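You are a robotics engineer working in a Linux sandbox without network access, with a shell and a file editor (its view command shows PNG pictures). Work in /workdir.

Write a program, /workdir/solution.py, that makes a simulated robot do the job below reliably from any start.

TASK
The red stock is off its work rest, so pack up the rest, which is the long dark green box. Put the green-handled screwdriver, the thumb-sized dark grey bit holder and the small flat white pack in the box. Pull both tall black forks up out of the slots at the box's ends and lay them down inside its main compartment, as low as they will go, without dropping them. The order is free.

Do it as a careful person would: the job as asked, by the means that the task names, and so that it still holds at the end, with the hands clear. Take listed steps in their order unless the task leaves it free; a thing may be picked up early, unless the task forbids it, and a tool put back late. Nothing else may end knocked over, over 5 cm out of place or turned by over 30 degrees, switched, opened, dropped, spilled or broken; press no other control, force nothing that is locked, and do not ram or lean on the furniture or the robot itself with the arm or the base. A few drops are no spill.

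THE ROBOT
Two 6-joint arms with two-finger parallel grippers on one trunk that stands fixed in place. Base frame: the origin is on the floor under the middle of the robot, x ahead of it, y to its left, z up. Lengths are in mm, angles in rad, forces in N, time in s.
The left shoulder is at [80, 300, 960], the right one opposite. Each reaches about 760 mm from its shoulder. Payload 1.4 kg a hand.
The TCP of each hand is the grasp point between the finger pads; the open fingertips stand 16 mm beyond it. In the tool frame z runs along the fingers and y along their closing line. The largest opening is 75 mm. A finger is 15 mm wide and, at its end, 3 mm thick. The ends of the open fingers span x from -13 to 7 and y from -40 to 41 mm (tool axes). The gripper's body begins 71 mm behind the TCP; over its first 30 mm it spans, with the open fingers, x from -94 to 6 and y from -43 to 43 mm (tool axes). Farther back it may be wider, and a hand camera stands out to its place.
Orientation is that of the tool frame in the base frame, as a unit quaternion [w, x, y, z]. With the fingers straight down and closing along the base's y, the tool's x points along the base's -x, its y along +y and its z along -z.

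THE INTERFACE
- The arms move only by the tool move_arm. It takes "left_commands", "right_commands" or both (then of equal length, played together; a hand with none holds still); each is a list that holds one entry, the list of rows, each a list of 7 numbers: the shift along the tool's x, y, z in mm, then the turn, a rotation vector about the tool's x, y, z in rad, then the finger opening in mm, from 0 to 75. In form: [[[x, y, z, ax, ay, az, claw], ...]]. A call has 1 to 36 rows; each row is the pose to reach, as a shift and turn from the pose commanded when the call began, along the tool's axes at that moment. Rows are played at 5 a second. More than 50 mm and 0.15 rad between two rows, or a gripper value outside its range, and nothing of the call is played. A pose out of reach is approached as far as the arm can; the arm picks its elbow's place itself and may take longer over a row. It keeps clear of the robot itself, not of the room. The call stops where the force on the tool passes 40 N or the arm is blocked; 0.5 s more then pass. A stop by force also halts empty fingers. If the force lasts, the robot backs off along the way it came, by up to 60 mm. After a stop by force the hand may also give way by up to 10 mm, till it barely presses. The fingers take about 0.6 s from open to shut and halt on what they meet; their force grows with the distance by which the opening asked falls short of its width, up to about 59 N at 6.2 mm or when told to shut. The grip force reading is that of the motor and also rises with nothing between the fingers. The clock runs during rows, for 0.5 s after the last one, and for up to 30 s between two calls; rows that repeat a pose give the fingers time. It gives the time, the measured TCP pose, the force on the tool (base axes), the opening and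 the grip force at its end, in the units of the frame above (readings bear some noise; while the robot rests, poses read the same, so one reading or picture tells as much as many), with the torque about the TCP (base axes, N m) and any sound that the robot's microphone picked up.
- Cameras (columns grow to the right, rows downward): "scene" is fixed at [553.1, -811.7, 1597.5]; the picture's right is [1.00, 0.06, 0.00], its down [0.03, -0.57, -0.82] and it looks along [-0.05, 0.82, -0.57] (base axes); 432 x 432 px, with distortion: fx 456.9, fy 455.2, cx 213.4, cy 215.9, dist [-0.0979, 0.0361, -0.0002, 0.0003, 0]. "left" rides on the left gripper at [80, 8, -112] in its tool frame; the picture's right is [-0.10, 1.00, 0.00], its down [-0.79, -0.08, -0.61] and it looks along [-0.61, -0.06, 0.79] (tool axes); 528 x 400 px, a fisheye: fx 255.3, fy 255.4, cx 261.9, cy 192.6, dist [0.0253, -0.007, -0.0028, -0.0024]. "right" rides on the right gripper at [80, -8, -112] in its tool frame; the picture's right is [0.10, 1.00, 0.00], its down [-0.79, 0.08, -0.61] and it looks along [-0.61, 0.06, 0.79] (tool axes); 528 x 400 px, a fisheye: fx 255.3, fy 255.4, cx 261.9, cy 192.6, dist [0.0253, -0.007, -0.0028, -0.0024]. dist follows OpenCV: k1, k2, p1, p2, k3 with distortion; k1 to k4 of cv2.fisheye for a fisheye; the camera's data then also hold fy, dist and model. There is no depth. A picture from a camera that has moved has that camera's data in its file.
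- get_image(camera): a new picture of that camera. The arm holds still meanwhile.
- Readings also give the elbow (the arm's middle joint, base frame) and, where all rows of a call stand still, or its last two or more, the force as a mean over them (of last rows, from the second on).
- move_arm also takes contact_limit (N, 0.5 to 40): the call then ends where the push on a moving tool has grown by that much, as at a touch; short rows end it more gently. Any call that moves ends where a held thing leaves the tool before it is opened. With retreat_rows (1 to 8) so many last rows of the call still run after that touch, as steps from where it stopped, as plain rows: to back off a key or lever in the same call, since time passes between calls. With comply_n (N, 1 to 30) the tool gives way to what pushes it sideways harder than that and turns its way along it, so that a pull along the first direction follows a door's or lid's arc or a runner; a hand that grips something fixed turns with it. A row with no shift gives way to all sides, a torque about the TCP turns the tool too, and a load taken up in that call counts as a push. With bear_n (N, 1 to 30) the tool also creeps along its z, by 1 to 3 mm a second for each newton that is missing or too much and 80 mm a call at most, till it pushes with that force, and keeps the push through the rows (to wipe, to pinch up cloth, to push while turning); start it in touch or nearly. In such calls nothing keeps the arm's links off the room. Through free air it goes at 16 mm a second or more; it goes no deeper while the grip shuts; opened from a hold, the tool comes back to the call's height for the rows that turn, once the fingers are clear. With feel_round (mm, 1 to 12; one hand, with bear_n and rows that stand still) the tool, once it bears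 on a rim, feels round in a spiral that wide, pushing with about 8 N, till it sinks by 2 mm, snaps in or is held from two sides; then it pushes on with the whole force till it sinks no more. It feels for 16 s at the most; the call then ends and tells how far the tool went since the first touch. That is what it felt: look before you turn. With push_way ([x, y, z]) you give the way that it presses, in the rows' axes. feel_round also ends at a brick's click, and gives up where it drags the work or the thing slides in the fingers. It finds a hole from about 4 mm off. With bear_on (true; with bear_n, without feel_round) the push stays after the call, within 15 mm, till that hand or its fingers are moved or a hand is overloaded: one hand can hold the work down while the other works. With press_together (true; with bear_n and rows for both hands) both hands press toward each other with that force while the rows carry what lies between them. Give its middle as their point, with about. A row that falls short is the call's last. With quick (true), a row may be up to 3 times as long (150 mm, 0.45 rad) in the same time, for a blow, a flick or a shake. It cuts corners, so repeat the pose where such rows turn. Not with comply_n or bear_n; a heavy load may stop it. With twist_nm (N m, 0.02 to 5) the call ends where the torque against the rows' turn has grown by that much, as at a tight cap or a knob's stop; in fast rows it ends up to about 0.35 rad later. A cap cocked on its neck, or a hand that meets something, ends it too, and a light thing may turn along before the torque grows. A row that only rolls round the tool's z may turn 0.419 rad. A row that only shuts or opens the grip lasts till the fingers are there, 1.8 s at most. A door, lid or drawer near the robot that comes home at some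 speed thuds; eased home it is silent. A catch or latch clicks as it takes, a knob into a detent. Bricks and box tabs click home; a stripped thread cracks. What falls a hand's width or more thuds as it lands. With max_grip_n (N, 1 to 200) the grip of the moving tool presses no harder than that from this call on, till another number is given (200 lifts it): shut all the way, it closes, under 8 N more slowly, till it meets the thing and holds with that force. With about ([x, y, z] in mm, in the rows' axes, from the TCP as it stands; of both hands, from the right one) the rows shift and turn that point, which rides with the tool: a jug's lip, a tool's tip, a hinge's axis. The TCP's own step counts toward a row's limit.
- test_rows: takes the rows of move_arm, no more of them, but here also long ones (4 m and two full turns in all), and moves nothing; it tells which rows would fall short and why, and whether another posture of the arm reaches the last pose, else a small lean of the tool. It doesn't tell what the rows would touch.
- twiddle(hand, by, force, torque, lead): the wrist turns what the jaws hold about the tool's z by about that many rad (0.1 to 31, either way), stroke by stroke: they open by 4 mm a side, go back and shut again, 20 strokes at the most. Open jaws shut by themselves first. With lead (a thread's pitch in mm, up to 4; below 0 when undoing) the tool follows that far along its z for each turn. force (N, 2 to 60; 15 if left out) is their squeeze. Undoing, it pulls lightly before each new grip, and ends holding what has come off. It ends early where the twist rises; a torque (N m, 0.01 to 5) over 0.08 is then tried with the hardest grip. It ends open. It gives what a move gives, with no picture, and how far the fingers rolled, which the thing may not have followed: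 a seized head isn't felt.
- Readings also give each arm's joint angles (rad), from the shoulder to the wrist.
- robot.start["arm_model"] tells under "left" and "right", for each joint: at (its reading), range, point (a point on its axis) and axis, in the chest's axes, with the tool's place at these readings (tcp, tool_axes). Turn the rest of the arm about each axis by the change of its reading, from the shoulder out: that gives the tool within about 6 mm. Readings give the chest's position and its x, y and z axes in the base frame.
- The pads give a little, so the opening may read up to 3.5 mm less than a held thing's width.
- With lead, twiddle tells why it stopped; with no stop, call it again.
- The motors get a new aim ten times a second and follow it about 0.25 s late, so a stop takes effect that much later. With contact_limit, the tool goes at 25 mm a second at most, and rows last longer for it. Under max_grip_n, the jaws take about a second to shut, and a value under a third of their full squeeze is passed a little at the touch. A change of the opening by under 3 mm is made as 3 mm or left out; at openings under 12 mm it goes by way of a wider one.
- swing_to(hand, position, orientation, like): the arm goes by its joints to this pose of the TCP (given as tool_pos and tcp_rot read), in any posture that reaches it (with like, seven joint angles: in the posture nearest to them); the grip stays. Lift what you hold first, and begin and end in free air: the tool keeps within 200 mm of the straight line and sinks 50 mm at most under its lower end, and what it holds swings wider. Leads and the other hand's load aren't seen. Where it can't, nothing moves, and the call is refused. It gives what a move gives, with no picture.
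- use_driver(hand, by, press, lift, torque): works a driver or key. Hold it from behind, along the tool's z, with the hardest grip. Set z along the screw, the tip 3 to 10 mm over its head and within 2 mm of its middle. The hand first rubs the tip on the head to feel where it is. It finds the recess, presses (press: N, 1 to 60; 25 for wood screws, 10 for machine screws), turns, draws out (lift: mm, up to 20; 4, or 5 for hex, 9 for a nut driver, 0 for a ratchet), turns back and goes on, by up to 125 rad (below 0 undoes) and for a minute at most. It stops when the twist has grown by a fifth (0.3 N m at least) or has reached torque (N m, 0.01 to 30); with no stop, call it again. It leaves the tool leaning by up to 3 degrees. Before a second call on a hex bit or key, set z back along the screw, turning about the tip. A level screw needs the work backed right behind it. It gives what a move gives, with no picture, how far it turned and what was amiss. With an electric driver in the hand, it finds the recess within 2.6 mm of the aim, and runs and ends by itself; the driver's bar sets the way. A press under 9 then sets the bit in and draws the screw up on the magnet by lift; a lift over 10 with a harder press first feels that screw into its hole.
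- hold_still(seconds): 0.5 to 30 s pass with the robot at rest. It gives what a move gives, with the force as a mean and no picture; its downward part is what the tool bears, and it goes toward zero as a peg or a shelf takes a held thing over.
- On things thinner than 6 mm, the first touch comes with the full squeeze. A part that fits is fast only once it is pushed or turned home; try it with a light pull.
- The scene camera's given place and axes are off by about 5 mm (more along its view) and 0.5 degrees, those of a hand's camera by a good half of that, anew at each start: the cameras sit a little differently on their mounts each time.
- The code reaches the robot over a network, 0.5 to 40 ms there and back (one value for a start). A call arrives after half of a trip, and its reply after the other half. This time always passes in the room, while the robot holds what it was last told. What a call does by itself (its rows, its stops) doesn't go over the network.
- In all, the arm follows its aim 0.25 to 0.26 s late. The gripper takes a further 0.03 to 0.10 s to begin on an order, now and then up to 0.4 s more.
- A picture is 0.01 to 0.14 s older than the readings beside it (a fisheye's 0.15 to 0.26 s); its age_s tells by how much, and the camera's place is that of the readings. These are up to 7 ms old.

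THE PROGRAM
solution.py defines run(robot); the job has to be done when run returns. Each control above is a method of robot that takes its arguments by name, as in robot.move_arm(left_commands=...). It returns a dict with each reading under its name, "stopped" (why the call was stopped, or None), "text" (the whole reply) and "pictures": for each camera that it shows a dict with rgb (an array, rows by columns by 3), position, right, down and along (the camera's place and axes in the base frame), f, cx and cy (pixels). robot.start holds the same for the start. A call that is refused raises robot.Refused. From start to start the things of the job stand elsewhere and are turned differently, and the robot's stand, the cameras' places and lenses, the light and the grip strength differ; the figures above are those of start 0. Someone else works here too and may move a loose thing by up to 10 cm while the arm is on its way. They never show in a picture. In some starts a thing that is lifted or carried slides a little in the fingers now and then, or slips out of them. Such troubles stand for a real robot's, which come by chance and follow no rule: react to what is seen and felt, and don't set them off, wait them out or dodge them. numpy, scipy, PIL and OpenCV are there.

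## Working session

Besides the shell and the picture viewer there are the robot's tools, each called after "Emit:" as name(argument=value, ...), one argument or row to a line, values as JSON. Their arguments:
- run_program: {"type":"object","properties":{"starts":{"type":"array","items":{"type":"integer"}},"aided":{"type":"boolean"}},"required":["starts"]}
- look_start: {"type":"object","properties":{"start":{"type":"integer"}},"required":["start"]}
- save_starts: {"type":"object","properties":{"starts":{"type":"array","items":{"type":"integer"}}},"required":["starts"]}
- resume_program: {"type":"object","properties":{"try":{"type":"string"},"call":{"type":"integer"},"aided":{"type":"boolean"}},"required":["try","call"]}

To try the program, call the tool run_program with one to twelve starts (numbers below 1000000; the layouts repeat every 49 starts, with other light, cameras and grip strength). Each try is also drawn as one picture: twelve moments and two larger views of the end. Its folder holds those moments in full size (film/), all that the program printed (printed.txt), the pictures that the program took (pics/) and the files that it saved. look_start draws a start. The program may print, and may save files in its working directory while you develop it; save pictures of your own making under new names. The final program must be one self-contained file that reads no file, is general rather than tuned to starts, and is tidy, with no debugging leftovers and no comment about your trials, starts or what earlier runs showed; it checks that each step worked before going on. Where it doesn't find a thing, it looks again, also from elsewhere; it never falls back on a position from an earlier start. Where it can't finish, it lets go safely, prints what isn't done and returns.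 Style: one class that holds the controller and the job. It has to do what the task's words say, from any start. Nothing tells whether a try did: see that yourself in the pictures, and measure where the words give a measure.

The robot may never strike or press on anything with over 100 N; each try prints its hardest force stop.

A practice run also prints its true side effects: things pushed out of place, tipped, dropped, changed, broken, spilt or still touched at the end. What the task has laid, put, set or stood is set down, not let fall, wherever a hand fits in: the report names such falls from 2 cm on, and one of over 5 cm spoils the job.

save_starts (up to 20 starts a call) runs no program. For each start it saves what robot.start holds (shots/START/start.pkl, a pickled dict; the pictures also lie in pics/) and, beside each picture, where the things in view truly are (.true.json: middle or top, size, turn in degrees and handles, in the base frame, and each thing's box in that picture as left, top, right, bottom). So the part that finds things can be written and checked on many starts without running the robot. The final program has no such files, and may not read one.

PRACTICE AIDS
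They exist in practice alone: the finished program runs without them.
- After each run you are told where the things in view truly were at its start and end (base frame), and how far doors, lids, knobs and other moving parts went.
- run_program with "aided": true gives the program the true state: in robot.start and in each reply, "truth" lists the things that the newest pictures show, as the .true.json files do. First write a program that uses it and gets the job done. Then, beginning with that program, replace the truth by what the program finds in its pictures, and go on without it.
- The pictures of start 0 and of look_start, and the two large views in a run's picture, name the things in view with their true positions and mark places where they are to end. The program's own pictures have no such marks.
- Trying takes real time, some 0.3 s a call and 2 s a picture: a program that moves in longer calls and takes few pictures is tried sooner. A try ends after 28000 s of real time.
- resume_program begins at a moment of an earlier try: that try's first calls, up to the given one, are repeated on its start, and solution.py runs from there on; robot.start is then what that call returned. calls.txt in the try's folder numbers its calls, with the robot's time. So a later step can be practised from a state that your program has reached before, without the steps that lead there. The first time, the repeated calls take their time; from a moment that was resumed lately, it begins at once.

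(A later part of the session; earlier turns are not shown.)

```bash
cd /workdir; cat src/edges.py
```

```text
def loft(rings, step, dark=True):
    """Samples of the edges of a solid through counter-clockwise rings, given from its bottom to its top.

    Each holds a point, the edge's direction and the normals of its two faces (turned inward on a pale thing)."""
    around, up = np.roll(rings, -1, 1) - rings, np.diff(rings, axis=0)
    sides = unit(np.cross(around[:-1], up)) * (1 if dark else -1)
    top = 0 * sides[:1] + [0, 0, 1 if dark else -1]
    faces = np.concatenate([-top, sides, top])
    edges = np.concatenate([np.stack([rings, around, faces[:-1], faces[1:]], 2),
                            np.stack([rings[:-1], up, sides, np.roll(sides, 1, 1)], 2)]).reshape(-1, 4, 3)
    counts = (np.linalg.norm(edges[:, 1], axis=1) / step + 0.7).astype(int)
    return np.array([(start + span * (k + 0.5) / count, unit(span), a, b)
                     for (start, span, a, b), count in zip(edges, counts) for k in range(count)])


def prism(outline, low, high, step=8.0, dark=True):
    return loft(np.array([[(x, y, z) for x, y in outline] for z in (low, high)], float), step, dark)


def lathe(profile, sides=12):
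    """The rings of a round thing, from its radius at some heights."""
    a = np.linspace(0, 2 * np.pi, sides, endpoint=False)
    return np.array([np.c_[r * np.cos(a), r * np.sin(a), z + 0 * a] for z, r in profile])


def moved(T, edges):
    return edges @ T[:3, :3].T + np.outer([1, 0, 0, 0], T[:3, 3])


def oblong(half_x, half_y, radius, steps=5):
    a = np.linspace(0, np.pi / 2, steps)
    quarter = np.c_[half_x - radius + radius * np.cos(a), half_y - radius + radius * np.sin(a)]
    return np.r_[quarter, quarter[::-1] * [-1, 1], -quarter, quarter[::-1] * [1, -1]]


def round_shape(profile, dark, stands=False, shown=None):
    """`lies` holds the attitudes in which a thing can rest on a top, each with the edges that show then."""
    edges = loft(lathe(profile[:shown]), 5, dark)
    attitudes = [shift(z=-profile[0][0])] * stands + [shift(z=max(r for _, r in profile)) @ turn('y', np.pi / 2)]
    return {'edges': edges, 'lies': [(attitude, moved(attitude, edges)) for attitude in attitudes],
            'outer': lathe(along(profile, 14, False), 8).reshape(-1, 3),
            'dense': lathe(along(profile, 1.5, False), 90).reshape(-1, 3)}


def flat_shape(outline, thickness, dark):
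    """A plate that stands in the x-z plane."""
    grid = np.mgrid[-60:60:1.5, 0:240:1.5].reshape(2, -1).T
    inside = grid[[cv2.pointPolygonTest(np.float32(outline), point.tolist(), False) >= 0 for point in grid]]

    def faces(points):
        return np.concatenate([np.insert(points, 1, side * thickness / 2, 1) for side in (-1, 1)])

    return {'edges': moved(turn('x', np.pi / 2), prism(outline, -thickness / 2, thickness / 2, 8, dark)),
            'outer': faces(along(outline, 12)), 'dense': faces(inside), 'inner': faces(inside[(inside % 12 == 0).all(1)])}


def pack_shape():
    """The sides of the pack are as pale as the bench, so only its upper face counts as an outline."""
    grid = np.mgrid[-1:1:25j, -1:1:11j, -1:1:35j].reshape(3, -1).T * PACK
    coarse = np.mgrid[-1:1:4j, -1:1:2j, -1:1:5j].reshape(3, -1).T * PACK
    lies = []
    for attitude in (np.eye(4), turn('x', np.pi / 2), turn('y', np.pi / 2)):
        x, y, z = abs(attitude[:3, :3] @ PACK)
        lies.append((shift(z=z) @ attitude, prism([(x, y), (-x, y), (-x, -y), (x, -y)], 2 * z - 0.1, 2 * z, 4, False)))
    return {'outer': coarse, 'dense': grid, 'lies': lies}


def box_edges():
    """The rim, but for the handles, and the three sides of the label that the rim leaves in sight."""
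    rim = prism(oblong(134.3, 293, 52.6), 105.8, 111, 12)
    label = prism([(-33, -136.6), (29, -136.6), (29, 95), (-33, 95)], 0, 0.1, 6, dark=False)
    label = label[(label[:, 0, 0] < 25) & (label[:, 0, 2] > 0.09)]
    return np.r_[rim[abs(rim[:, 0, 0]) > 65], moved(shift(-122.5, 0, 55) @ turn('y', -1.816), label)]


BOX_EDGES = box_edges()
SHAPES = {name: flat_shape(half + [(-x, z) for x, z in half[-2::-1]], FORK_THICK, True) for name, half in FORKS.items()}
SHAPES.update({name: round_shape(profile, False) for name, profile in CANS.items()})
SHAPES.update({'screwdriver': round_shape(SCREWDRIVER, True, False, 7), 'bit holder': round_shape(BIT_HOLDER, True, True, 2),
               'pack': pack_shape()})


def bounds(name, pose):
    """The block that encloses a thing: its middle's pose and its half sizes."""
    low, high = SHAPES[name]['outer'].min(0), SHAPES[name]['outer'].max(0)
    return pose @ shift(*(low + high) / 2), (high - low) / 2


def sample(image, pixels):
    """Values at pixels of any shape, 0 outside the picture."""
    flat = np.resize(pixels.astype(np.float32), (pixels[..., 0].size // 1000 + 1, 1000, 2))
    values = cv2.remap(image, flat, None, cv2.INTER_LINEAR).reshape((-1,) + image.shape[2:])
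    return values[:pixels[..., 0].size].reshape(pixels.shape[:-1] + image.shape[2:])


def hide(view, mask, points):
    """Clears the part of a mask that a convex thing covers."""
    if points[:, 2].min() > 0:
        cv2.fillConvexPoly(mask, cv2.convexHull(project(view, points).astype(np.int32)), 0)


def silhouette(view, T, edges):
    """Pixels of the edges, their outward directions and which of them outline the thing, at poses in the camera's frame."""
    point, way, a, b = (edges[:, k] @ np.swapaxes(T[..., :3, :3], -1, -2) for k in range(4))
    point = point + T[..., None, :3, 3]
    out = unit(np.cross(point, way))
    out *= np.sign((out * (a + b)).sum(-1, keepdims=True))
    pixels = project(view, point)
    seen = ((a * point).sum(-1) * (b * point).sum(-1) < 0) & (point[..., 2] > 20) & (sample(view['mask'], pixels) > 0)
    return pixels, unit(project(view, point + out) - pixels), seen


def contrast(view, T, edges, spans):
    """How much brighter it is some pixels outside the edges than inside, summed, for each pose."""
    pixels, out, seen = silhouette(view, T, edges)
    steps = [sample(view['grey'], pixels + span * out) - sample(view['grey'], pixels - span * out) for span in spans]
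    return (np.tanh(np.array(steps) / 60) * seen).sum((0, -1))


def find_edges(view, T, edges, reach):
    """The edges that show within `reach` pixels of where they are expected, their rays, and how many should show."""
    pixels, out, seen = silhouette(view, T, edges)
    pixels, out, edges = pixels[seen], out[seen], edges[seen]
    steps = np.arange(-reach, reach + 0.1, 0.5)
    rise = (sample(view['slope'], pixels[:, None] + steps[:, None] * out[:, None]) * out[:, None]).sum(-1)
    best = (rise * (1 - 0.5 * (steps / reach) ** 2)).argmax(1).clip(1, len(steps) - 2)
    a, b, c = np.take_along_axis(rise, best[:, None] + [-1, 0, 1], 1).T
    found = (b > 4) & (b >= a) & (b >= c)
    offset = steps[best] + 0.25 * (a - c) / np.minimum(a - 2 * b + c, -1e-6)
    return edges[found], unproject(view, (pixels + offset[:, None] * out)[found]), len(edges)


def edge_miss(T, edges, rays):
    """Angles by which rays miss their edges, each at its own pose in the camera's frame."""
    point, way = ((T[..., :3, :3] @ edges[:, k, :, None])[..., 0] for k in range(2))
    return (unit(np.cross(point + T[..., :3, 3], way)) * rays).sum(-1)


def least_squares(residuals, x, spread, scales):
    """Robust Gauss-Newton steps; `spread` is how far each parameter is likely to be from zero."""
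    for scale in scales:
        r = residuals(x)
        J = np.stack([(residuals(x + step / 1000) - r) * 1000 for step in np.diag(spread)], 1)
        weighted = J.T / (scale ** 2 + r ** 2)
        x = x - spread * np.linalg.solve(weighted @ J + np.eye(len(x)), weighted @ r + x / spread)
    return x


def features(view):
    """Descriptors and rays of the picture's distinct points."""
    grey, mask = (cv2.resize(view[name].astype(np.uint8), None, fx=2, fy=2, interpolation=cv2.INTER_CUBIC)
                  for name in ('grey', 'mask'))
    points, descriptors = cv2.SIFT_create(2000, contrastThreshold=0.015).detectAndCompute(grey, mask)
    pixels = np.array([point.pt for point in points]) / 2 - 0.375
    return np.sqrt(descriptors / descriptors.sum(1, keepdims=True)), unproject(view, pixels)


def match(a, b):
    """Pairs of rays that see the same points in two pictures."""
    likeness = a[0] @ b[0].T
    i, j = np.arange(len(likeness)), likeness.argmax(1)
    best, mutual = likeness[i, j], likeness.argmax(0)[j] == i
    likeness[i, j] = 0
    clear = mutual & (1 - best < 0.64 * (1 - likeness.max(1)))
    rays = np.stack([a[1][clear], b[1][j[clear]]], 1)
    if len(rays) > 15:
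        _, agree = cv2.findEssentialMat(*(rays[:, k, :2] / rays[:, k, 2:] for k in (0, 1)),
                                        np.eye(3), cv2.RANSAC, 0.99, 0.005, 200)
        if agree is not None and agree.sum() > 15:
            return np.random.default_rng(0).permutation(rays[agree[:, 0] > 0])[:50]
    return rays[:0]


def ray_miss(eyes, rays):
    """Angles by which pairs of rays miss each other."""
    rays = (eyes[..., :3, :3] @ rays[..., None])[..., 0]
    normals = np.cross((eyes[:, 0, :3, 3] - eyes[:, 1, :3, 3])[:, None], rays)
    return (normals[:, 0] * rays[:, 1]).sum(-1) / np.sqrt((normals ** 2).sum((1, 2)) + 1)
```

```bash
cd /workdir; cat src/ctrl.py
```

```text
# Likely errors: of the joint readings and of a camera on its mount, and the joints' play from move to move.
ERROR = np.r_[np.array([1.5, 1.5, 1.5, 3, 3, 4]) * DEG, 2.5, 2.5, 3.5, 0.005, 0.005, 0.005]
CAMERAS = {'left': ERROR, 'right': ERROR, 'scene': 2 * ERROR}
PLAY = np.array([0.15, 0.1, 0.1, 0.15, 0.15, 0.15]) * DEG
FRICTION = np.array([0.15, 0.45, 0.28, 0.25, 0.22, 0.27]) * DEG
GRAZE = 7.5  # bench and floor count as this much lower, since a fingertip may graze them
STIFFNESS = np.array([80, 80, 80, 10, 10, 10]) * 1000.0


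def sag(q):
    """How far the shoulder gives beyond its reading under the arm's weight."""
    reach = UPPER * np.sin(q[..., 1]) + FORE * np.sin(q[..., 1] + q[..., 2] - BEND)
    return (reach[..., None] - 300) * [0, 0.0015 * DEG, 0, 0, 0, 0]


class Trouble(Exception):
    """A step did not work."""


class Packer:
    """Calibrates the arms on what the hands see, then packs the rest."""

    def __init__(self, robot):
        self.robot, self.state = robot, robot.start
        self.error = {camera: np.zeros(12) for camera in CAMERAS}
        self.lag = {hand: np.zeros(6) for hand in SIDE}  # how far friction makes each joint trail its command
        self.lead = {hand: np.zeros(6) for hand in SIDE}  # how far each is commanded ahead to bear the load
        self.opening = {hand: 75.0 for hand in SIDE}
        self.held = {}  # by hand: the name of what it holds and the tool's pose in that thing's frame
        self.box = np.eye(4)
        self.standing = dict(SLOTS)  # the forks still in their slots, in the box frame
        self.blocks = {}  # other obstacles by name: pose and half sizes
        self.packed = {}  # the things that lie in the box, in its frame
        self.map_box()

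    def note(self, *a): pass
    def where(self, *a): pass

    # Moving

    def call(self, name, **arguments):
        reply = getattr(self.robot, name)(**arguments)
        if 'time' in reply:
            self.state = reply
        return reply

    def reading(self, hand):
        return np.array(self.state[hand + '_joint angles'])[JOINTS]

    def joints(self, hand):
        q = self.reading(hand)
        return q + sag(q) + self.error[hand][:6]

    def pose(self, hand):
        return fk(SIDE[hand], self.joints(hand))

    def width(self, hand):
        return self.state[hand + '_grip_width']

    def load(self, hand):
        """Points of the held thing in the tool frame."""
        if hand not in self.held:
            return np.zeros((0, 3))
        name, grasp = self.held[hand]
        return apply(inv(grasp), SHAPES[name]['outer'])

    def droop(self, hand, q):
        """How far the joints give under the weight of a held fork."""
        name, grasp = self.held.get(hand, (None, None))
        if name not in FORKS:
            return 0 * q
        middle = apply(inv(grasp), [[0, 0, FORK_MIDDLE]])
        up, down = (apply(fk(SIDE[hand], q[:, None] + step * np.eye(6)), middle)[..., 0, 2] for step in (0.005, -0.005))
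        return FORK_WEIGHT * 100 * (up - down) / STIFFNESS

    def play(self, hand, path, opening=None, pace=30.0):
        """Follows true tool poses at `pace` mm a row, easing in and out. Tells whether it ran to the end."""
        side = SIDE[hand]
        path = np.concatenate([self.pose(hand)[None], path])
        steps = to_twist(inv(path[:-1]) @ path[1:])
        lengths = np.maximum(np.linalg.norm(steps[:, :3], axis=1), 300 * np.linalg.norm(steps[:, 3:], axis=1))
        marks = np.r_[0, np.cumsum(lengths + 1e-6)]
        count = int(np.ceil(1.4 * marks[-1] / pace))
        t = np.minimum(np.arange(count + 2) / count, 1)
        t -= 0.3 * np.sin(2 * np.pi * t) / (2 * np.pi)
        at = np.minimum(np.interp(t * marks[-1], marks, np.arange(len(marks))), len(steps) - 1e-9)
        q = ik(side, path[at.astype(int)] @ from_twist(steps[at.astype(int)] * (at % 1)[:, None]))
        if self.slack(hand, q).min() < min(self.slack(hand, q[0]), 0) - 8:
            raise Trouble(f'the {hand} arm does not reach that far')
        leads = self.droop(hand, q)
        leads += (1 - t[:, None]) * (self.lead[hand] - leads[0])
        q = q - sag(q) - self.error[hand][:6]
        lags = [self.lag[hand]]
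        for step in np.diff(q, axis=0):
            lags.append(np.clip(lags[-1] + step, -FRICTION, FRICTION))
        poses = fk(side, q + lags + leads)
        openings = self.opening[hand] + t * (0 if opening is None else opening - self.opening[hand])
        for part in np.array_split(np.arange(1, len(t)), (len(t) + 34) // 36):
            rows = np.c_[to_twist(inv(poses[part[0] - 1]) @ poses[part]), openings[part].clip(0, 75)]
            reply = self.call('move_arm', **{hand + '_commands': [rows.tolist()]})
            last = part[-1]
            self.lag[hand] = np.clip(q[last] + lags[last] - self.reading(hand), -FRICTION, FRICTION)
            self.lead[hand], self.opening[hand] = leads[last], openings[last]
            if reply['stopped'] or 'out of reach' in reply['text']:
                return False
        return True

    def miss(self, hand, target):
        """How far the tool is from a pose; a degree counts as a millimetre."""
        return np.linalg.norm(to_twist(inv(self.pose(hand)) @ target) / [1, 1, 1, DEG, DEG, DEG])

    def follow(self, hand, path, opening=None, pace=8.0, give_up=14.0):
        """Goes through poses one by one, each from where the soft joints have got to, unless it is held back."""
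        openings = np.linspace(self.opening[hand], self.opening[hand] if opening is None else opening, len(path) + 1)
        for T, opening in zip(path, openings[1:]):
            self.play(hand, T[None], opening, pace)
            self.check_hold(hand)
            if self.miss(hand, T) > give_up:
                return False
        return True

    def settle(self, hand, target, within=2.5):
        for _ in range(3):
            if self.miss(hand, target) > within:
                self.play(hand, between(self.pose(hand), target, 4)[2:3], pace=8)
        return self.miss(hand, target)

    def grip(self, hand, opening, **limits):
        self.opening[hand] = opening
        self.call('move_arm', **{hand + '_commands': [[[0.0] * 6 + [float(opening)]] * 3]}, **limits)
        return self.width(hand)

    def go(self, hand, target, room=20.0, pace=40.0):
        """Goes round all obstacles to a pose in free air."""
        for _ in range(3):
            way = self.route(hand, self.joints(hand), ik(SIDE[hand], target), room)
            arrived = self.play(hand, fk(SIDE[hand], way), pace=pace)
            self.check_hold(hand)
            if arrived:
                return
        raise Trouble(f'the {hand} arm does not get through')

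    def check_hold(self, hand):
        if hand in self.held and self.width(hand) < 4:
            del self.held[hand]
            raise Trouble('it slipped out of the fingers')

    def park(self, hand):
        if abs(self.joints(hand) - PARKED).max() > 0.2:
            self.go(hand, fk(SIDE[hand], PARKED))

    # Keeping clear

    def map_box(self):
        self.ground = height_map(self.packed)
        self.field = distance_field(self.ground - GRAZE * (self.ground == FLOOR))

    def distance(self, points, skip=()):
        """How far points are from the bench and from all obstacles but those named."""
        d = np.minimum(field_distance(self.field, apply(inv(self.box), points)), points[..., 2] - self.box[2, 3] + GRAZE)
        forks = {name: bounds(name, self.box @ pose) for name, pose in self.standing.items()}
        for name, block in {**forks, **self.blocks}.items():
            if name not in skip:
                d = np.minimum(d, block_distance(*block, points))
        return d

    def balls(self, hand, q):
        """Middles of the balls that cover the arm, the wrist and the camera."""
        frames = np.stack(links(SIDE[hand], q), -3)[..., BALLS[:, 0].astype(int), :, :]
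        return apply(frames, BALLS[:, None, 1:4])[..., 0, :]

    def slack(self, hand, q):
        """Degrees that the tightest joint has left; an almost straight elbow counts as its limit."""
        q = q - self.error[hand][:6]
        left = np.minimum(q - RANGE[:, 0], RANGE[:, 1] - q)
        return np.minimum(left.min(-1), q[..., 2] - BEND - 14 * DEG) / DEG

    def room(self, hand, T, opening, load=None, skip=()):
        """Clearance of the arm, and of its load, at tool poses, and the slack of its joints."""
        q = ik(SIDE[hand], T)
        points = np.concatenate(hand_parts(opening) + ([] if load is None else [load]), -2)
        hand_room = self.distance(apply(T, points), skip).min(-1)
        arm_room = (self.distance(self.balls(hand, q), skip) - BALLS[:, 4]).min(-1)
        return np.minimum(hand_room, arm_room), self.slack(hand, q)

    def way_out(self, hand, start, opening, least=5):
        """Tool poses from a tight place into free air; each step is chosen for the room that lies ahead."""
        path, load, ahead = [start], self.load(hand), np.array([0.5, 1, 2, 3])[:, None, None]

        def steps(X):
            return np.concatenate([12 * unit(X[..., :3]), X[..., 3:]], -1)

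        def score(X):
            clear, slack = self.room(hand, path[-1] @ from_twist(ahead * steps(X)), opening, load, ['strip'])
            up_and_back = unit(X[:, :3]) @ (path[-1][2, :3] - [0, 0, 1])
            return ((np.minimum(slack - 5, 0) - 10 * np.exp(-clear / 10)).sum(0) + 2 * up_and_back
                    - 10 * np.linalg.norm(X[:, 3:], axis=1))

        while len(path) <= least or self.room(hand, path[-1], opening, load)[0] < 22:
            if len(path) > 25:
                raise Trouble(f'there is no free way for the {hand} hand')
            limit = np.repeat([1, 0.06], 3)
            path.append(path[-1] @ from_twist(steps(search(score, -limit, limit, 48, 7)[0])))

    def route(self, hand, start, goal, room):
        """Joint angles along a short way that keeps clear of the things and of the robot itself."""
        others = self.balls(OTHER[hand], self.joints(OTHER[hand]))
        own, load = BALLS[:, 0] < 2, self.load(hand)
        opening = self.width(hand)

        def clearance(q):
            T, balls = fk(SIDE[hand], q), self.balls(hand, q)
            outer = np.concatenate([apply(T, np.r_[PALM[::6], [[0, 0, 16]], load[::3]]), balls[:, BALLS[:, 0] == 3]], 1)
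            to_own = np.linalg.norm(outer[:, :, None] - balls[:, None, own], axis=-1) - BALLS[own, 4]
            to_other = np.linalg.norm(outer[:, :, None] - others, axis=-1) - BALLS[:, 4] - 40
            return np.min([self.room(hand, T, opening, load)[0], to_own.min((1, 2)), to_other.min((1, 2)),
                           outer[..., 0].min(1) - 120], 0)

        def length(a, b):
            return np.linalg.norm((b - a) * [450, 450, 400, 250, 200, 120], axis=-1)

        ends = clearance(np.array([start, goal])) - 2

        def leg(a, b):
            q = np.linspace(a, b, int(length(a, b) / 12) + 2)
            need = np.minimum(room, np.minimum(ends[0] + 0.15 * length(q, start), ends[1] + 0.15 * length(q, goal)))
            free = all((clearance(q[k]) >= need[k]).all() for k in (slice(None, None, 5), slice(None)))
            return q[1:] if free else None

        direct = leg(start, goal)
        if direct is not None:
            return direct
        rng = np.random.default_rng(0)
        vias = start + rng.random((1500, 1)) * (goal - start)
        vias += rng.random((1500, 1)) * rng.normal([0, -0.5, 0, 0, 0, 0], [0.4, 0.4, 0.5, 0.5, 0.3, 0.5], (1500, 6))
        vias = vias[self.slack(hand, vias) > 4]
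        vias = vias[clearance(vias) > room]
        reached = [[], []]
        for via in vias[np.argsort(length(start, vias) + length(vias, goal))][:300]:
            out, back = leg(start, via), leg(via, goal)
            if out is not None and back is not None:
                return np.r_[out, back]
            reached = [known + [via] * (way is not None) for known, way in zip(reached, (out, back))]
        for a, b in itertools.product(reached[0][::3][:12], reached[1][::3][:12]):
            if leg(a, b) is not None:
                return np.r_[leg(start, a), leg(a, b), leg(b, goal)]
        raise Trouble(f'there is no free way for the {hand} arm')
```

```bash
cd /workdir; cat src/see.py src/hands.py
```

```text
    # Seeing

    def look(self, camera):
        """A new picture with all that is needed to measure in it."""
        if camera in SIDE:
            self.call('hold_still', seconds=0.7)
        view = dict(self.call('get_image', camera=camera)['pictures'][camera], camera=camera, q=np.zeros(6))
        view['mount'] = shift(*view['position'])
        view['mount'][:3, :3] = Rotation.from_matrix(np.c_[view['right'], view['down'], view['along']]).as_matrix()
        if camera in SIDE:
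            view['q'] = self.reading(camera)
            view['mount'] = inv(fk(SIDE[camera], view['q'])) @ view['mount']
        view['grey'] = 255 * (view['rgb'].mean(2).astype(np.float32) / 255) ** 0.65
        smooth = cv2.GaussianBlur(view['grey'], (0, 0), 0.7)
        view['slope'] = np.dstack([cv2.Sobel(smooth, -1, 1, 0), cv2.Sobel(smooth, -1, 0, 1)]) / 8
        view['mask'] = self.unhidden(view)
        return view

    def eyes(self, views, error=None, play=0.0):
        """The true poses of the cameras that took the pictures."""
        errors = np.array([(error or self.error)[view['camera']] for view in views])
        side, q = np.array([SIDE.get(view['camera'], 0) for view in views]), np.array([view['q'] for view in views])
        tools = np.where(side[:, None, None], fk(side, q + sag(q) + errors[:, :6] + play), np.eye(4))
        return tools @ np.array([view['mount'] for view in views]) @ from_twist(errors[:, 6:])

    def unhidden(self, view):
        """The part of a picture that lies within the lens's circle and shows no part of the robot."""
        mask = np.zeros(view['grey'].shape, np.uint8)
        cv2.circle(mask, (int(view['cx']), int(view['cy'])), 288, 1, -1)
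        to_eye = inv(self.eyes([view])[0])
        for hand in SIDE:
            for part in hand_parts(self.width(hand)):
                hide(view, mask, apply(to_eye @ self.pose(hand), part))
            for middle, radius in zip(apply(to_eye, self.balls(hand, self.joints(hand))), BALLS[:, 4]):
                if middle[2] > 2 * radius:
                    size = 1.2 * view['f'] * radius / np.linalg.norm(middle)
                    cv2.circle(mask, project(view, middle).astype(int).tolist(), int(size), 0, -1)
        return cv2.erode(mask, np.ones((11, 11)), borderValue=0)

    def fit(self, views, pose, edges, freedom, reaches=(6, 3, 2), matches=None):
        """A thing's pose refined on its edges, and the share of them that show.

        With rays matched between the pictures, the errors of arms and cameras are fitted as well."""
        known = np.concatenate(list(self.error.values()))
        spread = np.r_[np.array(freedom) + 1e-6, np.tile(PLAY, len(views)), np.concatenate(list(CAMERAS.values()))]
        spread = spread[:None if matches else -len(known)]

        def unpack(x):
            error = dict(zip(CAMERAS, (x[-len(known):] if matches else known).reshape(-1, 12)))
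            return pose @ from_twist(x[:6]), self.eyes(views, error, x[6:6 + 6 * len(views)].reshape(-1, 6)), error

        def residuals(x):
            T, eyes, _ = unpack(x)
            misses = [0.5 * edge_miss((inv(eyes) @ T)[owners], *found)] if len(owners) else []
            return 255 * np.concatenate(misses + ([ray_miss(eyes[matches[0]], matches[1])] if matches else [[]]))

        x, owners, expected = np.zeros(len(spread)), [], 1
        if matches:
            x = least_squares(residuals, x, spread, (16, 8, 4, 2, 1))
        for reach in reaches:
            T, eyes, _ = unpack(x)
            seen = [find_edges(view, inv(eye) @ T, edges, reach) for view, eye in zip(views, eyes)]
            owners = np.repeat(np.arange(len(views)), [len(rays) for _, rays, _ in seen])
            found = [np.concatenate([each[k] for each in seen]) for k in (0, 1)]
            expected = sum(each[2] for each in seen)
            if len(owners) < 10:
                return pose, 0.0
            x = least_squares(residuals, x, spread, (reach / 3, reach / 4))
        T, _, self.error = unpack(x)
        return T, (abs(residuals(x)[:len(owners)]) < 0.6).sum() / expected

    def hunt(self, views, pose, edges, reach, spans=(1.5, 4), size=240):
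        """The pose within `reach` of the given one whose outline stands out best."""
        to_eyes = inv(self.eyes(views))

        def score(twists):
            poses = pose @ from_twist(twists)
            return sum(contrast(view, T @ poses, edges, spans) for view, T in zip(views, to_eyes))

        return pose @ from_twist(search(score, -np.array(reach), reach, size)[0])

    def rest_edges(self):
        forks = np.concatenate([BOX_EDGES[:0]] + [moved(T, SHAPES[name]['edges']) for name, T in self.standing.items()])
        return np.r_[BOX_EDGES, forks[forks[:, 0, 2] > RIM + 5]]

    def find_box(self):
        """Finds the box roughly, anywhere on the bench ahead, from the scene camera."""
        views, edges = [self.look('scene')], self.rest_edges()
        self.box = self.hunt(views, shift(620, 0, BENCH), edges[::4], (200, 350, 0, 0, 0, 0.4), (3, 8), 1000)
        self.box = self.hunt(views, self.box, edges[::2], (60, 60, 0, 0, 0, 0.2), size=600)
        self.box, share = self.fit(views, self.box, edges, (10, 10, 0, 0, 0, 0.03), (4, 2))
        return share

    def vantage(self, hand, eye, target, room=35.0):
        """Brings a hand's camera close to `eye`, with `target` in the clear; both are in the box frame."""
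        def score(q):
            T = fk(SIDE[hand], q)
            camera = inv(self.box) @ T @ shift(80, 0, -112)
            aim = unit(apply(inv(camera), [target])[:, 0]) @ unit(np.array([-0.25, 0, 1]))
            clear, slack = self.room(hand, T, 75.0)
            return (-np.linalg.norm(camera[:, :3, 3] - eye, axis=1) - 900 * (1 - aim)
                    + 10 * np.minimum(clear - room, 0) + 30 * np.minimum(slack - 6, 0))

        q, _ = search(score, *(np.array([[-50, -30, 35, -80, 15, -112], [70, 80, 150, 80, 165, 112]]) * DEG))
        self.go(hand, fk(SIDE[hand], q), room)
        return self.look(hand)

    def calibrate(self):
        """Shows each hand's camera the room in unlike postures and fits the errors of arms and cameras."""
        views, points, pairs, rays = [], [], [], []

        def add(view):
            views.append(view)
            points.append(features(view))
            for i, other in enumerate(points[:-1]):
                rays.extend(match(other, points[-1]))
                pairs.extend([(i, len(points) - 1)] * (len(rays) - len(pairs)))

        def fit(views, reaches):
            return self.fit(views, self.box, self.rest_edges(), (20, 20, 2, 0, 0, 0.05), reaches,
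                            (np.array(pairs), np.array(rays)))

        for hand, side in SIDE.items():
            for posture in POSTURES:
                self.go(hand, fk(side, posture), 45)
                add(self.look(hand))
            fit(views, ())
            self.box = self.hunt(views, self.box, self.rest_edges()[::3], (50, 50, 0, 0, 0, 0.05))
            for y in (20, 130):
                add(self.vantage(hand, (-180, side * y, 290), (0, side * (100 - 2 * y), 20), 45))
            self.park(hand)
        self.box, share = fit(views, (8, 5, 3, 2))
        scene, edges = self.look('scene'), self.rest_edges()
        seen = self.hunt([scene], self.box, edges[::2], (50, 50, 0, 0, 0, 0.06))
        seen, _ = self.fit([scene], seen, edges, (10, 10, 6, 0.01, 0.01, 0.03), (4, 3, 2))
        self.error['scene'][6:] = to_twist(inv(scene['mount']) @ self.box @ inv(seen) @ self.eyes([scene])[0])
        return views, share

    def find_cans(self, views):
        """Finds the cans in the box, the clearer one first, and hides it from the search for the other."""
        views = [dict(view, mask=view['mask'].copy()) for view in views]
        missing = set(CANS)
        while missing:
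            found = {}
            for name in missing:
                lying, edges = SHAPES[name]['lies'][0]
                pose = self.hunt(views, self.box @ shift(z=FLOOR), edges[::3], (80, 200, 0, 0, 0, np.pi), (2, 6), 600)
                pose, share = self.fit(views, pose, edges, (3, 3, 0.5, 0, 0, 0.05), (4, 2))
                found[name] = share, pose @ lying
            name = max(found, key=lambda name: found[name][0])
            share, pose = found[name]
            if share < 0.15:
                break
            missing.remove(name)
            self.packed[name] = inv(self.box) @ pose
            for view, eye in zip(views, self.eyes(views)):
                hide(view, view['mask'], apply(inv(eye) @ pose, 1.15 * SHAPES[name]['outer']))
        self.map_box()

    # Taking and putting

    def holder(self, name):
        return next((hand for hand, (thing, _) in self.held.items() if thing == name), None)

    def approach(self, hand, target, opening):
        """Goes to where the way into a tight place begins, and gives that way."""
        way = self.way_out(hand, target, opening)[::-1]
        self.go(hand, way[0])
        return way

    def withdraw(self, hand, least=4):
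        self.follow(hand, self.way_out(hand, self.pose(hand), self.width(hand), least)[1:], give_up=40)

    def take(self, hand, name, pose, grasp, opening, locate):
        """Closes a hand on a thing, after a last look at it from close by."""
        self.grip(hand, opening)
        way = self.approach(hand, pose @ grasp, opening)
        seen = locate([self.look(hand)])
        way = seen @ inv(pose) @ way
        if np.linalg.norm((way[-1] - pose @ grasp)[:3, 3]) > 12:
            raise Trouble('it is no longer where it was')
        if not self.follow(hand, way[1:]) or self.settle(hand, way[-1]) > 7:
            raise Trouble('the hand does not get to it')
        width = self.grip(hand, 0, max_grip_n=200 if name in FORKS else 30)
        if not -6 < width - np.ptp(SHAPES[name]['outer'] @ grasp[:3, 1]) < 3:
            self.grip(hand, opening)
            raise Trouble('the fingers did not close on it')
        self.held[hand] = name, grasp

    def lower(self, hand, target):
        """Brings a held thing down into the box, once it is seen that the box is still there."""
        way = self.approach(hand, target, self.width(hand))
        if self.check_box([self.look(hand)]) > 6:
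            raise Trouble('the box has moved')
        self.follow(hand, way[1:])
        if self.settle(hand, way[-1]) > 14:
            raise Trouble('something is in the way in the box')
        self.check_hold(hand)

    def check_box(self, views):
        """Tells how far the box is from where it was taken to be, and takes it to be there from now on."""
        views = views + [self.look('scene')]
        box, share = self.fit(views, self.box, self.rest_edges(), (5, 5, 0, 0, 0, 0.01))
        self.note('check box', share, to_twist(inv(self.box) @ box))
        moved_by = np.linalg.norm(apply(box - self.box, [[0, -250, 0], [0, 250, 0]]), axis=1).max()
        if moved_by > 4:
            self.box = box
        return moved_by
```

```bash
cd /workdir; cat src/forks.py src/items.py
```

```text
    # The forks

    def resting_places(self, name, way):
        """The lowest poses in the box's empty half, from the near wall to the far one, in which a fork lies with its
        prongs toward `way` times y, even if it lands a little off; and a cost for the height of each."""
        shape = SHAPES[name]
        points = np.r_[shape['outer'], shape['inner']] - [0, 0, FORK_MIDDLE]
        roll, pitch = np.mgrid[-8:17:4, -18:18.1:1.5].reshape(2, -1) * DEG
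        tilts = turn('x', pitch) @ turn('y', roll) @ turn('x', -way * np.pi / 2)
        ground = height_map({thing: pose for thing, pose in self.packed.items() if thing != 'screwdriver'})
        swollen, walls = ndimage.maximum_filter(ground, 5), distance_field(BOX_HEIGHTS)
        found = {}
        for yaw in np.arange(-12, 13, 4) * DEG:
            turned = turn('z', yaw) @ tilts
            offsets = apply(turned, points)
            i, j = cells(offsets)
            for x, y in itertools.product(range(-20, 41, 10), range(-130, -59, 5)):
                at = i + int(x / CELL), j + int(y / CELL)
                heights = (swollen[at] - offsets[..., 2]).max(1)
                leaning = [(heights + off * turned[:, 2, 0]).argmin() for off in (-8, 8)]
                cost = (2 * heights + offsets[..., 2].max(1))[leaning].max() / 2 + 10 * abs(yaw)
                if cost < found.get(x, (200,))[0]:
                    heights = (ground[at] - offsets[..., 2]).max(1)
                    best = heights.argmin()
                    pose = shift(x, y, heights[best]) @ turned[best] @ shift(z=-FORK_MIDDLE)
                    swept = apply(shift(z=8) @ tilted(pose, way, np.arange(0, 50, 15) * DEG), shape['outer'])
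                    cost += 4 * max(8 - field_distance(walls, swept[swept[..., 2] > 28]).min(), 0)
                    if cost < found.get(x, (200,))[0]:
                        found[x] = cost, pose
        return [np.array([found[x][k] for x in sorted(found)]) for k in (1, 0)]

    def grasp_fitness(self, hand, name, grasps):
        """Whether the pads lie well on a fork, the palm clears it, and it can be pulled like that if this hand is to."""
        shape = SHAPES[name]
        pads = apply(grasps, [[-3, 0, 10], [-3, 0, -5]])[:, :, None, ::2]
        inset, inner = (np.linalg.norm(pads - shape[part][:, ::2], axis=-1).min(-1) for part in ('outer', 'inner'))
        value = 2 * np.minimum((inset * np.sign(9 - inner)).min(1) - 12, 0)
        value += 4 * np.minimum(-70 - apply(grasps, PALM)[..., 0].max(1), 0)
        if name in self.standing and hand == PULLS[name]:
            taking = self.box @ self.standing[name] @ grasps
            stages = np.array([taking @ shift(z=-40), taking, shift(z=PULL) @ taking])
            value += fitness(*self.room(hand, stages, 60.0, skip=[name])).min(0)
        return value

    def plan_release(self, hand, name, places, grasp=None):
        """Chooses one of the places, the grasp unless it is given, and the way to lay a fork down.

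        No hand fits over a flat fork that far out. So its far edge is set down first; then the jaws open and
        the near edge rides down the lower finger, which goes as deep as the wall allows."""
        rests, costs = places
        way, half = np.sign(rests[0, 1, 2]), np.array(FORKS[name], float)
        flank = half[:half[:, 1].argmax() + 1]

        def poses(X):
            which, up, out, dip, first, last = X[:, :6].T
            rest = self.box @ rests[which.astype(int)]
            held = edge_grasp(up, out, dip) if grasp is None else grasp + 0 * rest
            touch = tilted(rest, way, first) @ held
            crossing = held[:, 2, 3] - (held[:, 0, 3] + 54) * held[:, 2, 2] / held[:, 0, 2]
            edge = shift(-np.interp(crossing, flank[:, 1], flank[:, 0]), way * FORK_THICK / 2, crossing)
            free = from_twist(np.c_[0 * X[:, :3], X[:, 6:]]) @ touch
            free[:, :3, 3] = (tilted(rest, way, last) @ edge)[:, :3, 3]
            return held, touch, free @ shift(3, -way * 37.5, -16)

        def score(X):
            held, touch, free = poses(X)
            stages = np.array([shift(z=20) @ touch, touch, between(touch, free, 3)[1], free, free @ shift(z=-15)])
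            openings = np.array([25, 25, 50, 75, 75])[:, None]
            value = fitness(*self.room(hand, stages, openings, skip=[name])).min(0)
            value += self.grasp_fitness(hand, name, held) if grasp is None else 0
            return (value - costs[X[:, 0].astype(int)] - X[:, 5] / DEG - X[:, 4] / DEG / 10
                    - 3 * np.linalg.norm(X[:, 6:], axis=1))

        low = [0, 40, 22, -30 * DEG, 15 * DEG, 4 * DEG] + [-0.4] * 3
        high = [len(rests) - 0.01, 160, 42, 45 * DEG, 65 * DEG, 50 * DEG] + [0.4] * 3
        X, value = search(score, low, high, 240, 36)
        held, touch, free = (T[0] for T in poses(X[None]))
        self.note('release', name, hand, way, value, X * np.r_[1, 1, 1, [1 / DEG] * 6], apply(rests[int(X[0])], [[0, 0, 100]]))
        return {'hand': hand, 'rest': rests[int(X[0])], 'grasp': held, 'touch': touch, 'free': free, 'value': value,
                'excess': -value - costs.min()}

    def pull(self, hand, name, grasp):
        """Takes a fork by its near edge and draws it straight up out of its slot."""
        def locate(views):
            box, share = self.fit(views, self.box, self.rest_edges(), (3, 3, 2, 0, 0, 0.005))
            self.note('slot', share, to_twist(inv(self.box) @ box))
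            return box @ self.standing[name]

        self.take(hand, name, self.box @ self.standing[name], grasp, 60.0, locate)
        start = self.pose(hand)
        for _ in range(20):
            risen = self.pose(hand)[2, 3] - start[2, 3]
            if risen > PULL - 6:
                del self.standing[name]
                return
            self.follow(hand, [shift(z=min(risen + 14, PULL)) @ start])
        raise Trouble('it does not come out of its slot')

    def locate_held(self, hand, views):
        """Measures how a fork sits in the fingers, and tells how far that is from what was thought."""
        name, grasp = self.held[hand]
        edges = moved(inv(grasp), SHAPES[name]['edges'])
        pose, share = self.fit(views, self.pose(hand), edges, (4, 1, 4, 0.01, 0.1, 0.01))
        self.note('held', share, to_twist(inv(self.pose(hand)) @ pose) * np.r_[1, 1, 1, [1 / DEG] * 3])
        self.held[hand] = name, grasp @ inv(pose) @ self.pose(hand)
        return self.miss(hand, pose)

    def hand_over(self, giver, grasp):
        """Passes a fork to the other hand, which takes it by its other edge."""
        taker, (name, given) = OTHER[giver], self.held[giver]
        flip = turn('z', np.pi)

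        def poses(X):
            return (self.box @ shift(*X[:, :3].T) @ turn('z', X[:, 3] - SIDE[giver] * np.pi / 2) @ turn('y', X[:, 4])
                    @ turn('x', X[:, 5]) @ shift(z=-FORK_MIDDLE))

        def score(X):
            value, arms = -np.linalg.norm(X[:, :3] - [-40, 0, 150], axis=1) / 20, []
            for hand, T, load in ((giver, poses(X) @ given, self.load(giver)), (taker, poses(X) @ flip @ grasp, None)):
                clear, slack = self.room(hand, np.array([T, T @ shift(z=-60)]), 75.0, load)
                value += fitness(clear - 25, slack - 8).min(0)
                arms.append(self.balls(hand, ik(SIDE[hand], T)))
            apart = np.linalg.norm(arms[0][:, :, None] - arms[1][:, None], axis=-1) - BALLS[:, 4] - BALLS[:, 4:]
            return value + np.minimum(apart.min((1, 2)) - 40, 0)

        X, value = search(score, (-260, -250, 130, -1, -1, -2), (40, 250, 350, 1, 1, 2), 240, 30)
        self.note('hand over', value, X * np.r_[1, 1, 1, [1 / DEG] * 3])
        meeting = poses(X[None])[0] @ given
        self.go(giver, meeting)
        self.settle(giver, meeting, 4)
        pose = self.pose(giver) @ inv(given) @ flip
        self.blocks[name] = bounds(name, pose)

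        def locate(views):
            seen, share = self.fit(views, pose, SHAPES[name]['edges'], (4, 4, 4, 0.02, 0.02, 0.02))
            self.note('offered', share, to_twist(inv(pose) @ seen) * np.r_[1, 1, 1, [1 / DEG] * 3])
            return seen

        self.take(taker, name, pose, grasp, 75.0, locate)
        del self.held[giver]
        for hand in (taker, giver):
            self.play(hand, self.pose(hand)[None])
        self.grip(giver, 75)
        self.follow(giver, self.pose(giver) @ shift(z=[-20, -40, -60, -80]), give_up=40)
        self.blocks[name] = bounds(name, self.pose(taker) @ inv(grasp))
        self.park(giver)
        del self.blocks[name]

    def pack_fork(self, name):
        ways = [self.resting_places(name, way) for way in (1, -1)]
        ways = [places for places in ways if len(places[1]) and places[1].min() < min(p[1].min(initial=200) for p in ways) + 20]

        def best(hand, grasp=None):
            return max((self.plan_release(hand, name, places, grasp) for places in ways), key=lambda plan: plan['value'])

        if name in self.standing:
            hand = PULLS[name]
            self.park(OTHER[hand])
            plan = best(hand)
            grasp = plan['grasp']
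            if plan['excess'] > 45:
                X, _ = search(lambda X: self.grasp_fitness(hand, name, edge_grasp(*X.T)) - abs(X[:, 0] - FORK_MIDDLE) / 20,
                              (60, 30, 0), (160, 42, 0.6))
                grasp = edge_grasp(*X)
            self.pull(hand, name, grasp)
        hand = self.holder(name)
        self.locate_held(hand, [self.look(hand), self.look('scene')])
        plan = best(hand, self.held[hand][1])
        if plan['excess'] > 55:
            self.hand_over(hand, best(OTHER[hand])['grasp'])
            hand = OTHER[hand]
            self.locate_held(hand, [self.look(hand), self.look('scene')])
            plan = best(hand, self.held[hand][1])
        self.lower(hand, plan['touch'])
        self.look(hand); self.look('scene'); self.where('fork', 'range box')
        del self.held[hand]
        self.follow(hand, between(self.pose(hand), plan['free'], 7)[1:], 75, give_up=25)
        self.settle(hand, plan['free'], 4)
        self.look(hand); self.look('scene'); self.where('fork', 'range box')
        self.follow(hand, plan['free'] @ shift(z=[-8, -16]))
        self.packed[name] = plan['rest']
        self.map_box()
        self.withdraw(hand)
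        self.look(hand); self.look('scene'); self.where('fork', 'range box', 'degreaser', 'oil ', 'driver')

    # The small things

    def plan_item(self, hand, name, pose, grasp=None):
        """Chooses the grasp, unless it is given, and a place on the box's floor where the hand gets low enough."""
        points, swollen = SHAPES[name]['outer'], ndimage.maximum_filter(self.ground, 5)
        attitude = shift(*-pose[:3, 3]) @ pose
        lowest = FLOOR - apply(attitude, points)[:, 2].min()
        upright = abs(pose[2, 2]) > 0.7
        level = np.arctan2(*pose[1::-1, 0 if upright else 2])
        stride = np.pi / 2 if name == 'pack' else 1e-3 if upright else np.pi

        def poses(X):
            heading, pitch, along, depth, x, y, yaw, tilt_x, tilt_y, fall, lean = X.T
            heading = level + stride * np.round((heading - level) / stride)
            tool = turn('z', heading) @ turn('x', lean * (stride == np.pi)) @ turn('y', -pitch) @ DOWN
            held = shift(z=along) @ inv(attitude) @ tool @ shift(3, 0, -depth)
            held = held if grasp is None else grasp + 0 * held
            rest = turn('x', tilt_x) @ turn('y', tilt_y) @ turn('z', yaw - heading) @ attitude
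            rest[:, :3, 3] = np.c_[x, y, FLOOR + fall - apply(rest, points)[..., 2].min(1)]
            return held, rest, np.ptp(held[:, :3, 1] @ points.T, axis=1)

        def score(X):
            held, rest, width = poses(X)
            value = fitness(*self.room(hand, self.box @ rest @ held, width + 14, skip=['strip']))
            if grasp is None:
                value += fitness(*self.room(hand, pose @ held, width + 26, skip=['strip', name]))
                value -= 0.5 * X[:, 3] + 0.1 * abs(X[:, 2])
            spots = apply(rest, points)
            value -= 2 * np.maximum(swollen[cells(spots)] - spots[..., 2], 0).max(1) + 40 * (swollen[cells(spots)] > 30).mean(1)
            return value - (rest[:, 2, 3] - lowest) - 20 * abs(np.arcsin(rest[:, 2, 2] * 0.999) - np.arcsin(attitude[2, 2] * 0.999))

        along, x, y = STOWING[name]
        low, high = np.array([(-np.pi, np.pi), (-1.1, 1.1), along, (0, 7), x, y, (-2.6, 2.6), (-0.8, 0.8), (-0.8, 0.8), (1, 28),
                              (-0.5, 0.5)]).T
        X, value = search(score, low, high, 320, 50)
        held, rest, width = (each[0] for each in poses(X[None]))
        self.note('item', name, hand, value, X * [57.3, 57.3, 1, 1, 1, 1, 57.3, 57.3, 57.3, 1, 57.3])
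        return {'hand': hand, 'rest': rest, 'grasp': held, 'width': width, 'value': value, 'X': X}

    def pack_item(self, name):
        if not self.holder(name):
            pose = self.find_item(name)
            self.blocks[name] = bounds(name, pose)
            plans = []
            for hand in sorted(SIDE, key=lambda hand: -SIDE[hand] * pose[1, 3]):
                if all(plan['value'] < -20 for plan in plans):
                    plans.append(self.plan_item(hand, name, pose))
            plan = max(plans, key=lambda plan: plan['value'])
            hand = plan['hand']
            self.park(OTHER[hand])
            self.take(hand, name, pose, plan['grasp'], plan['width'] + 26, lambda views: self.refine_item(name, views, pose))
            del self.blocks[name]
            self.withdraw(hand)
        self.lower(hand, self.box @ plan['rest'] @ plan['grasp'])
        self.look(hand)
        del self.held[hand]
        self.follow(hand, self.pose(hand)[None], self.width(hand) + 4)
        self.grip(hand, plan['width'] + 14)
        self.packed[name] = shift(z=-plan['X'][9]) @ plan['rest']
        self.follow(hand, self.pose(hand) @ shift(z=[-12]))
        self.map_box()
        self.withdraw(hand)
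        self.look(hand); self.look('scene'); self.where('driver', 'pack', 'holder', 'range box', 'degreaser', 'oil ')
```

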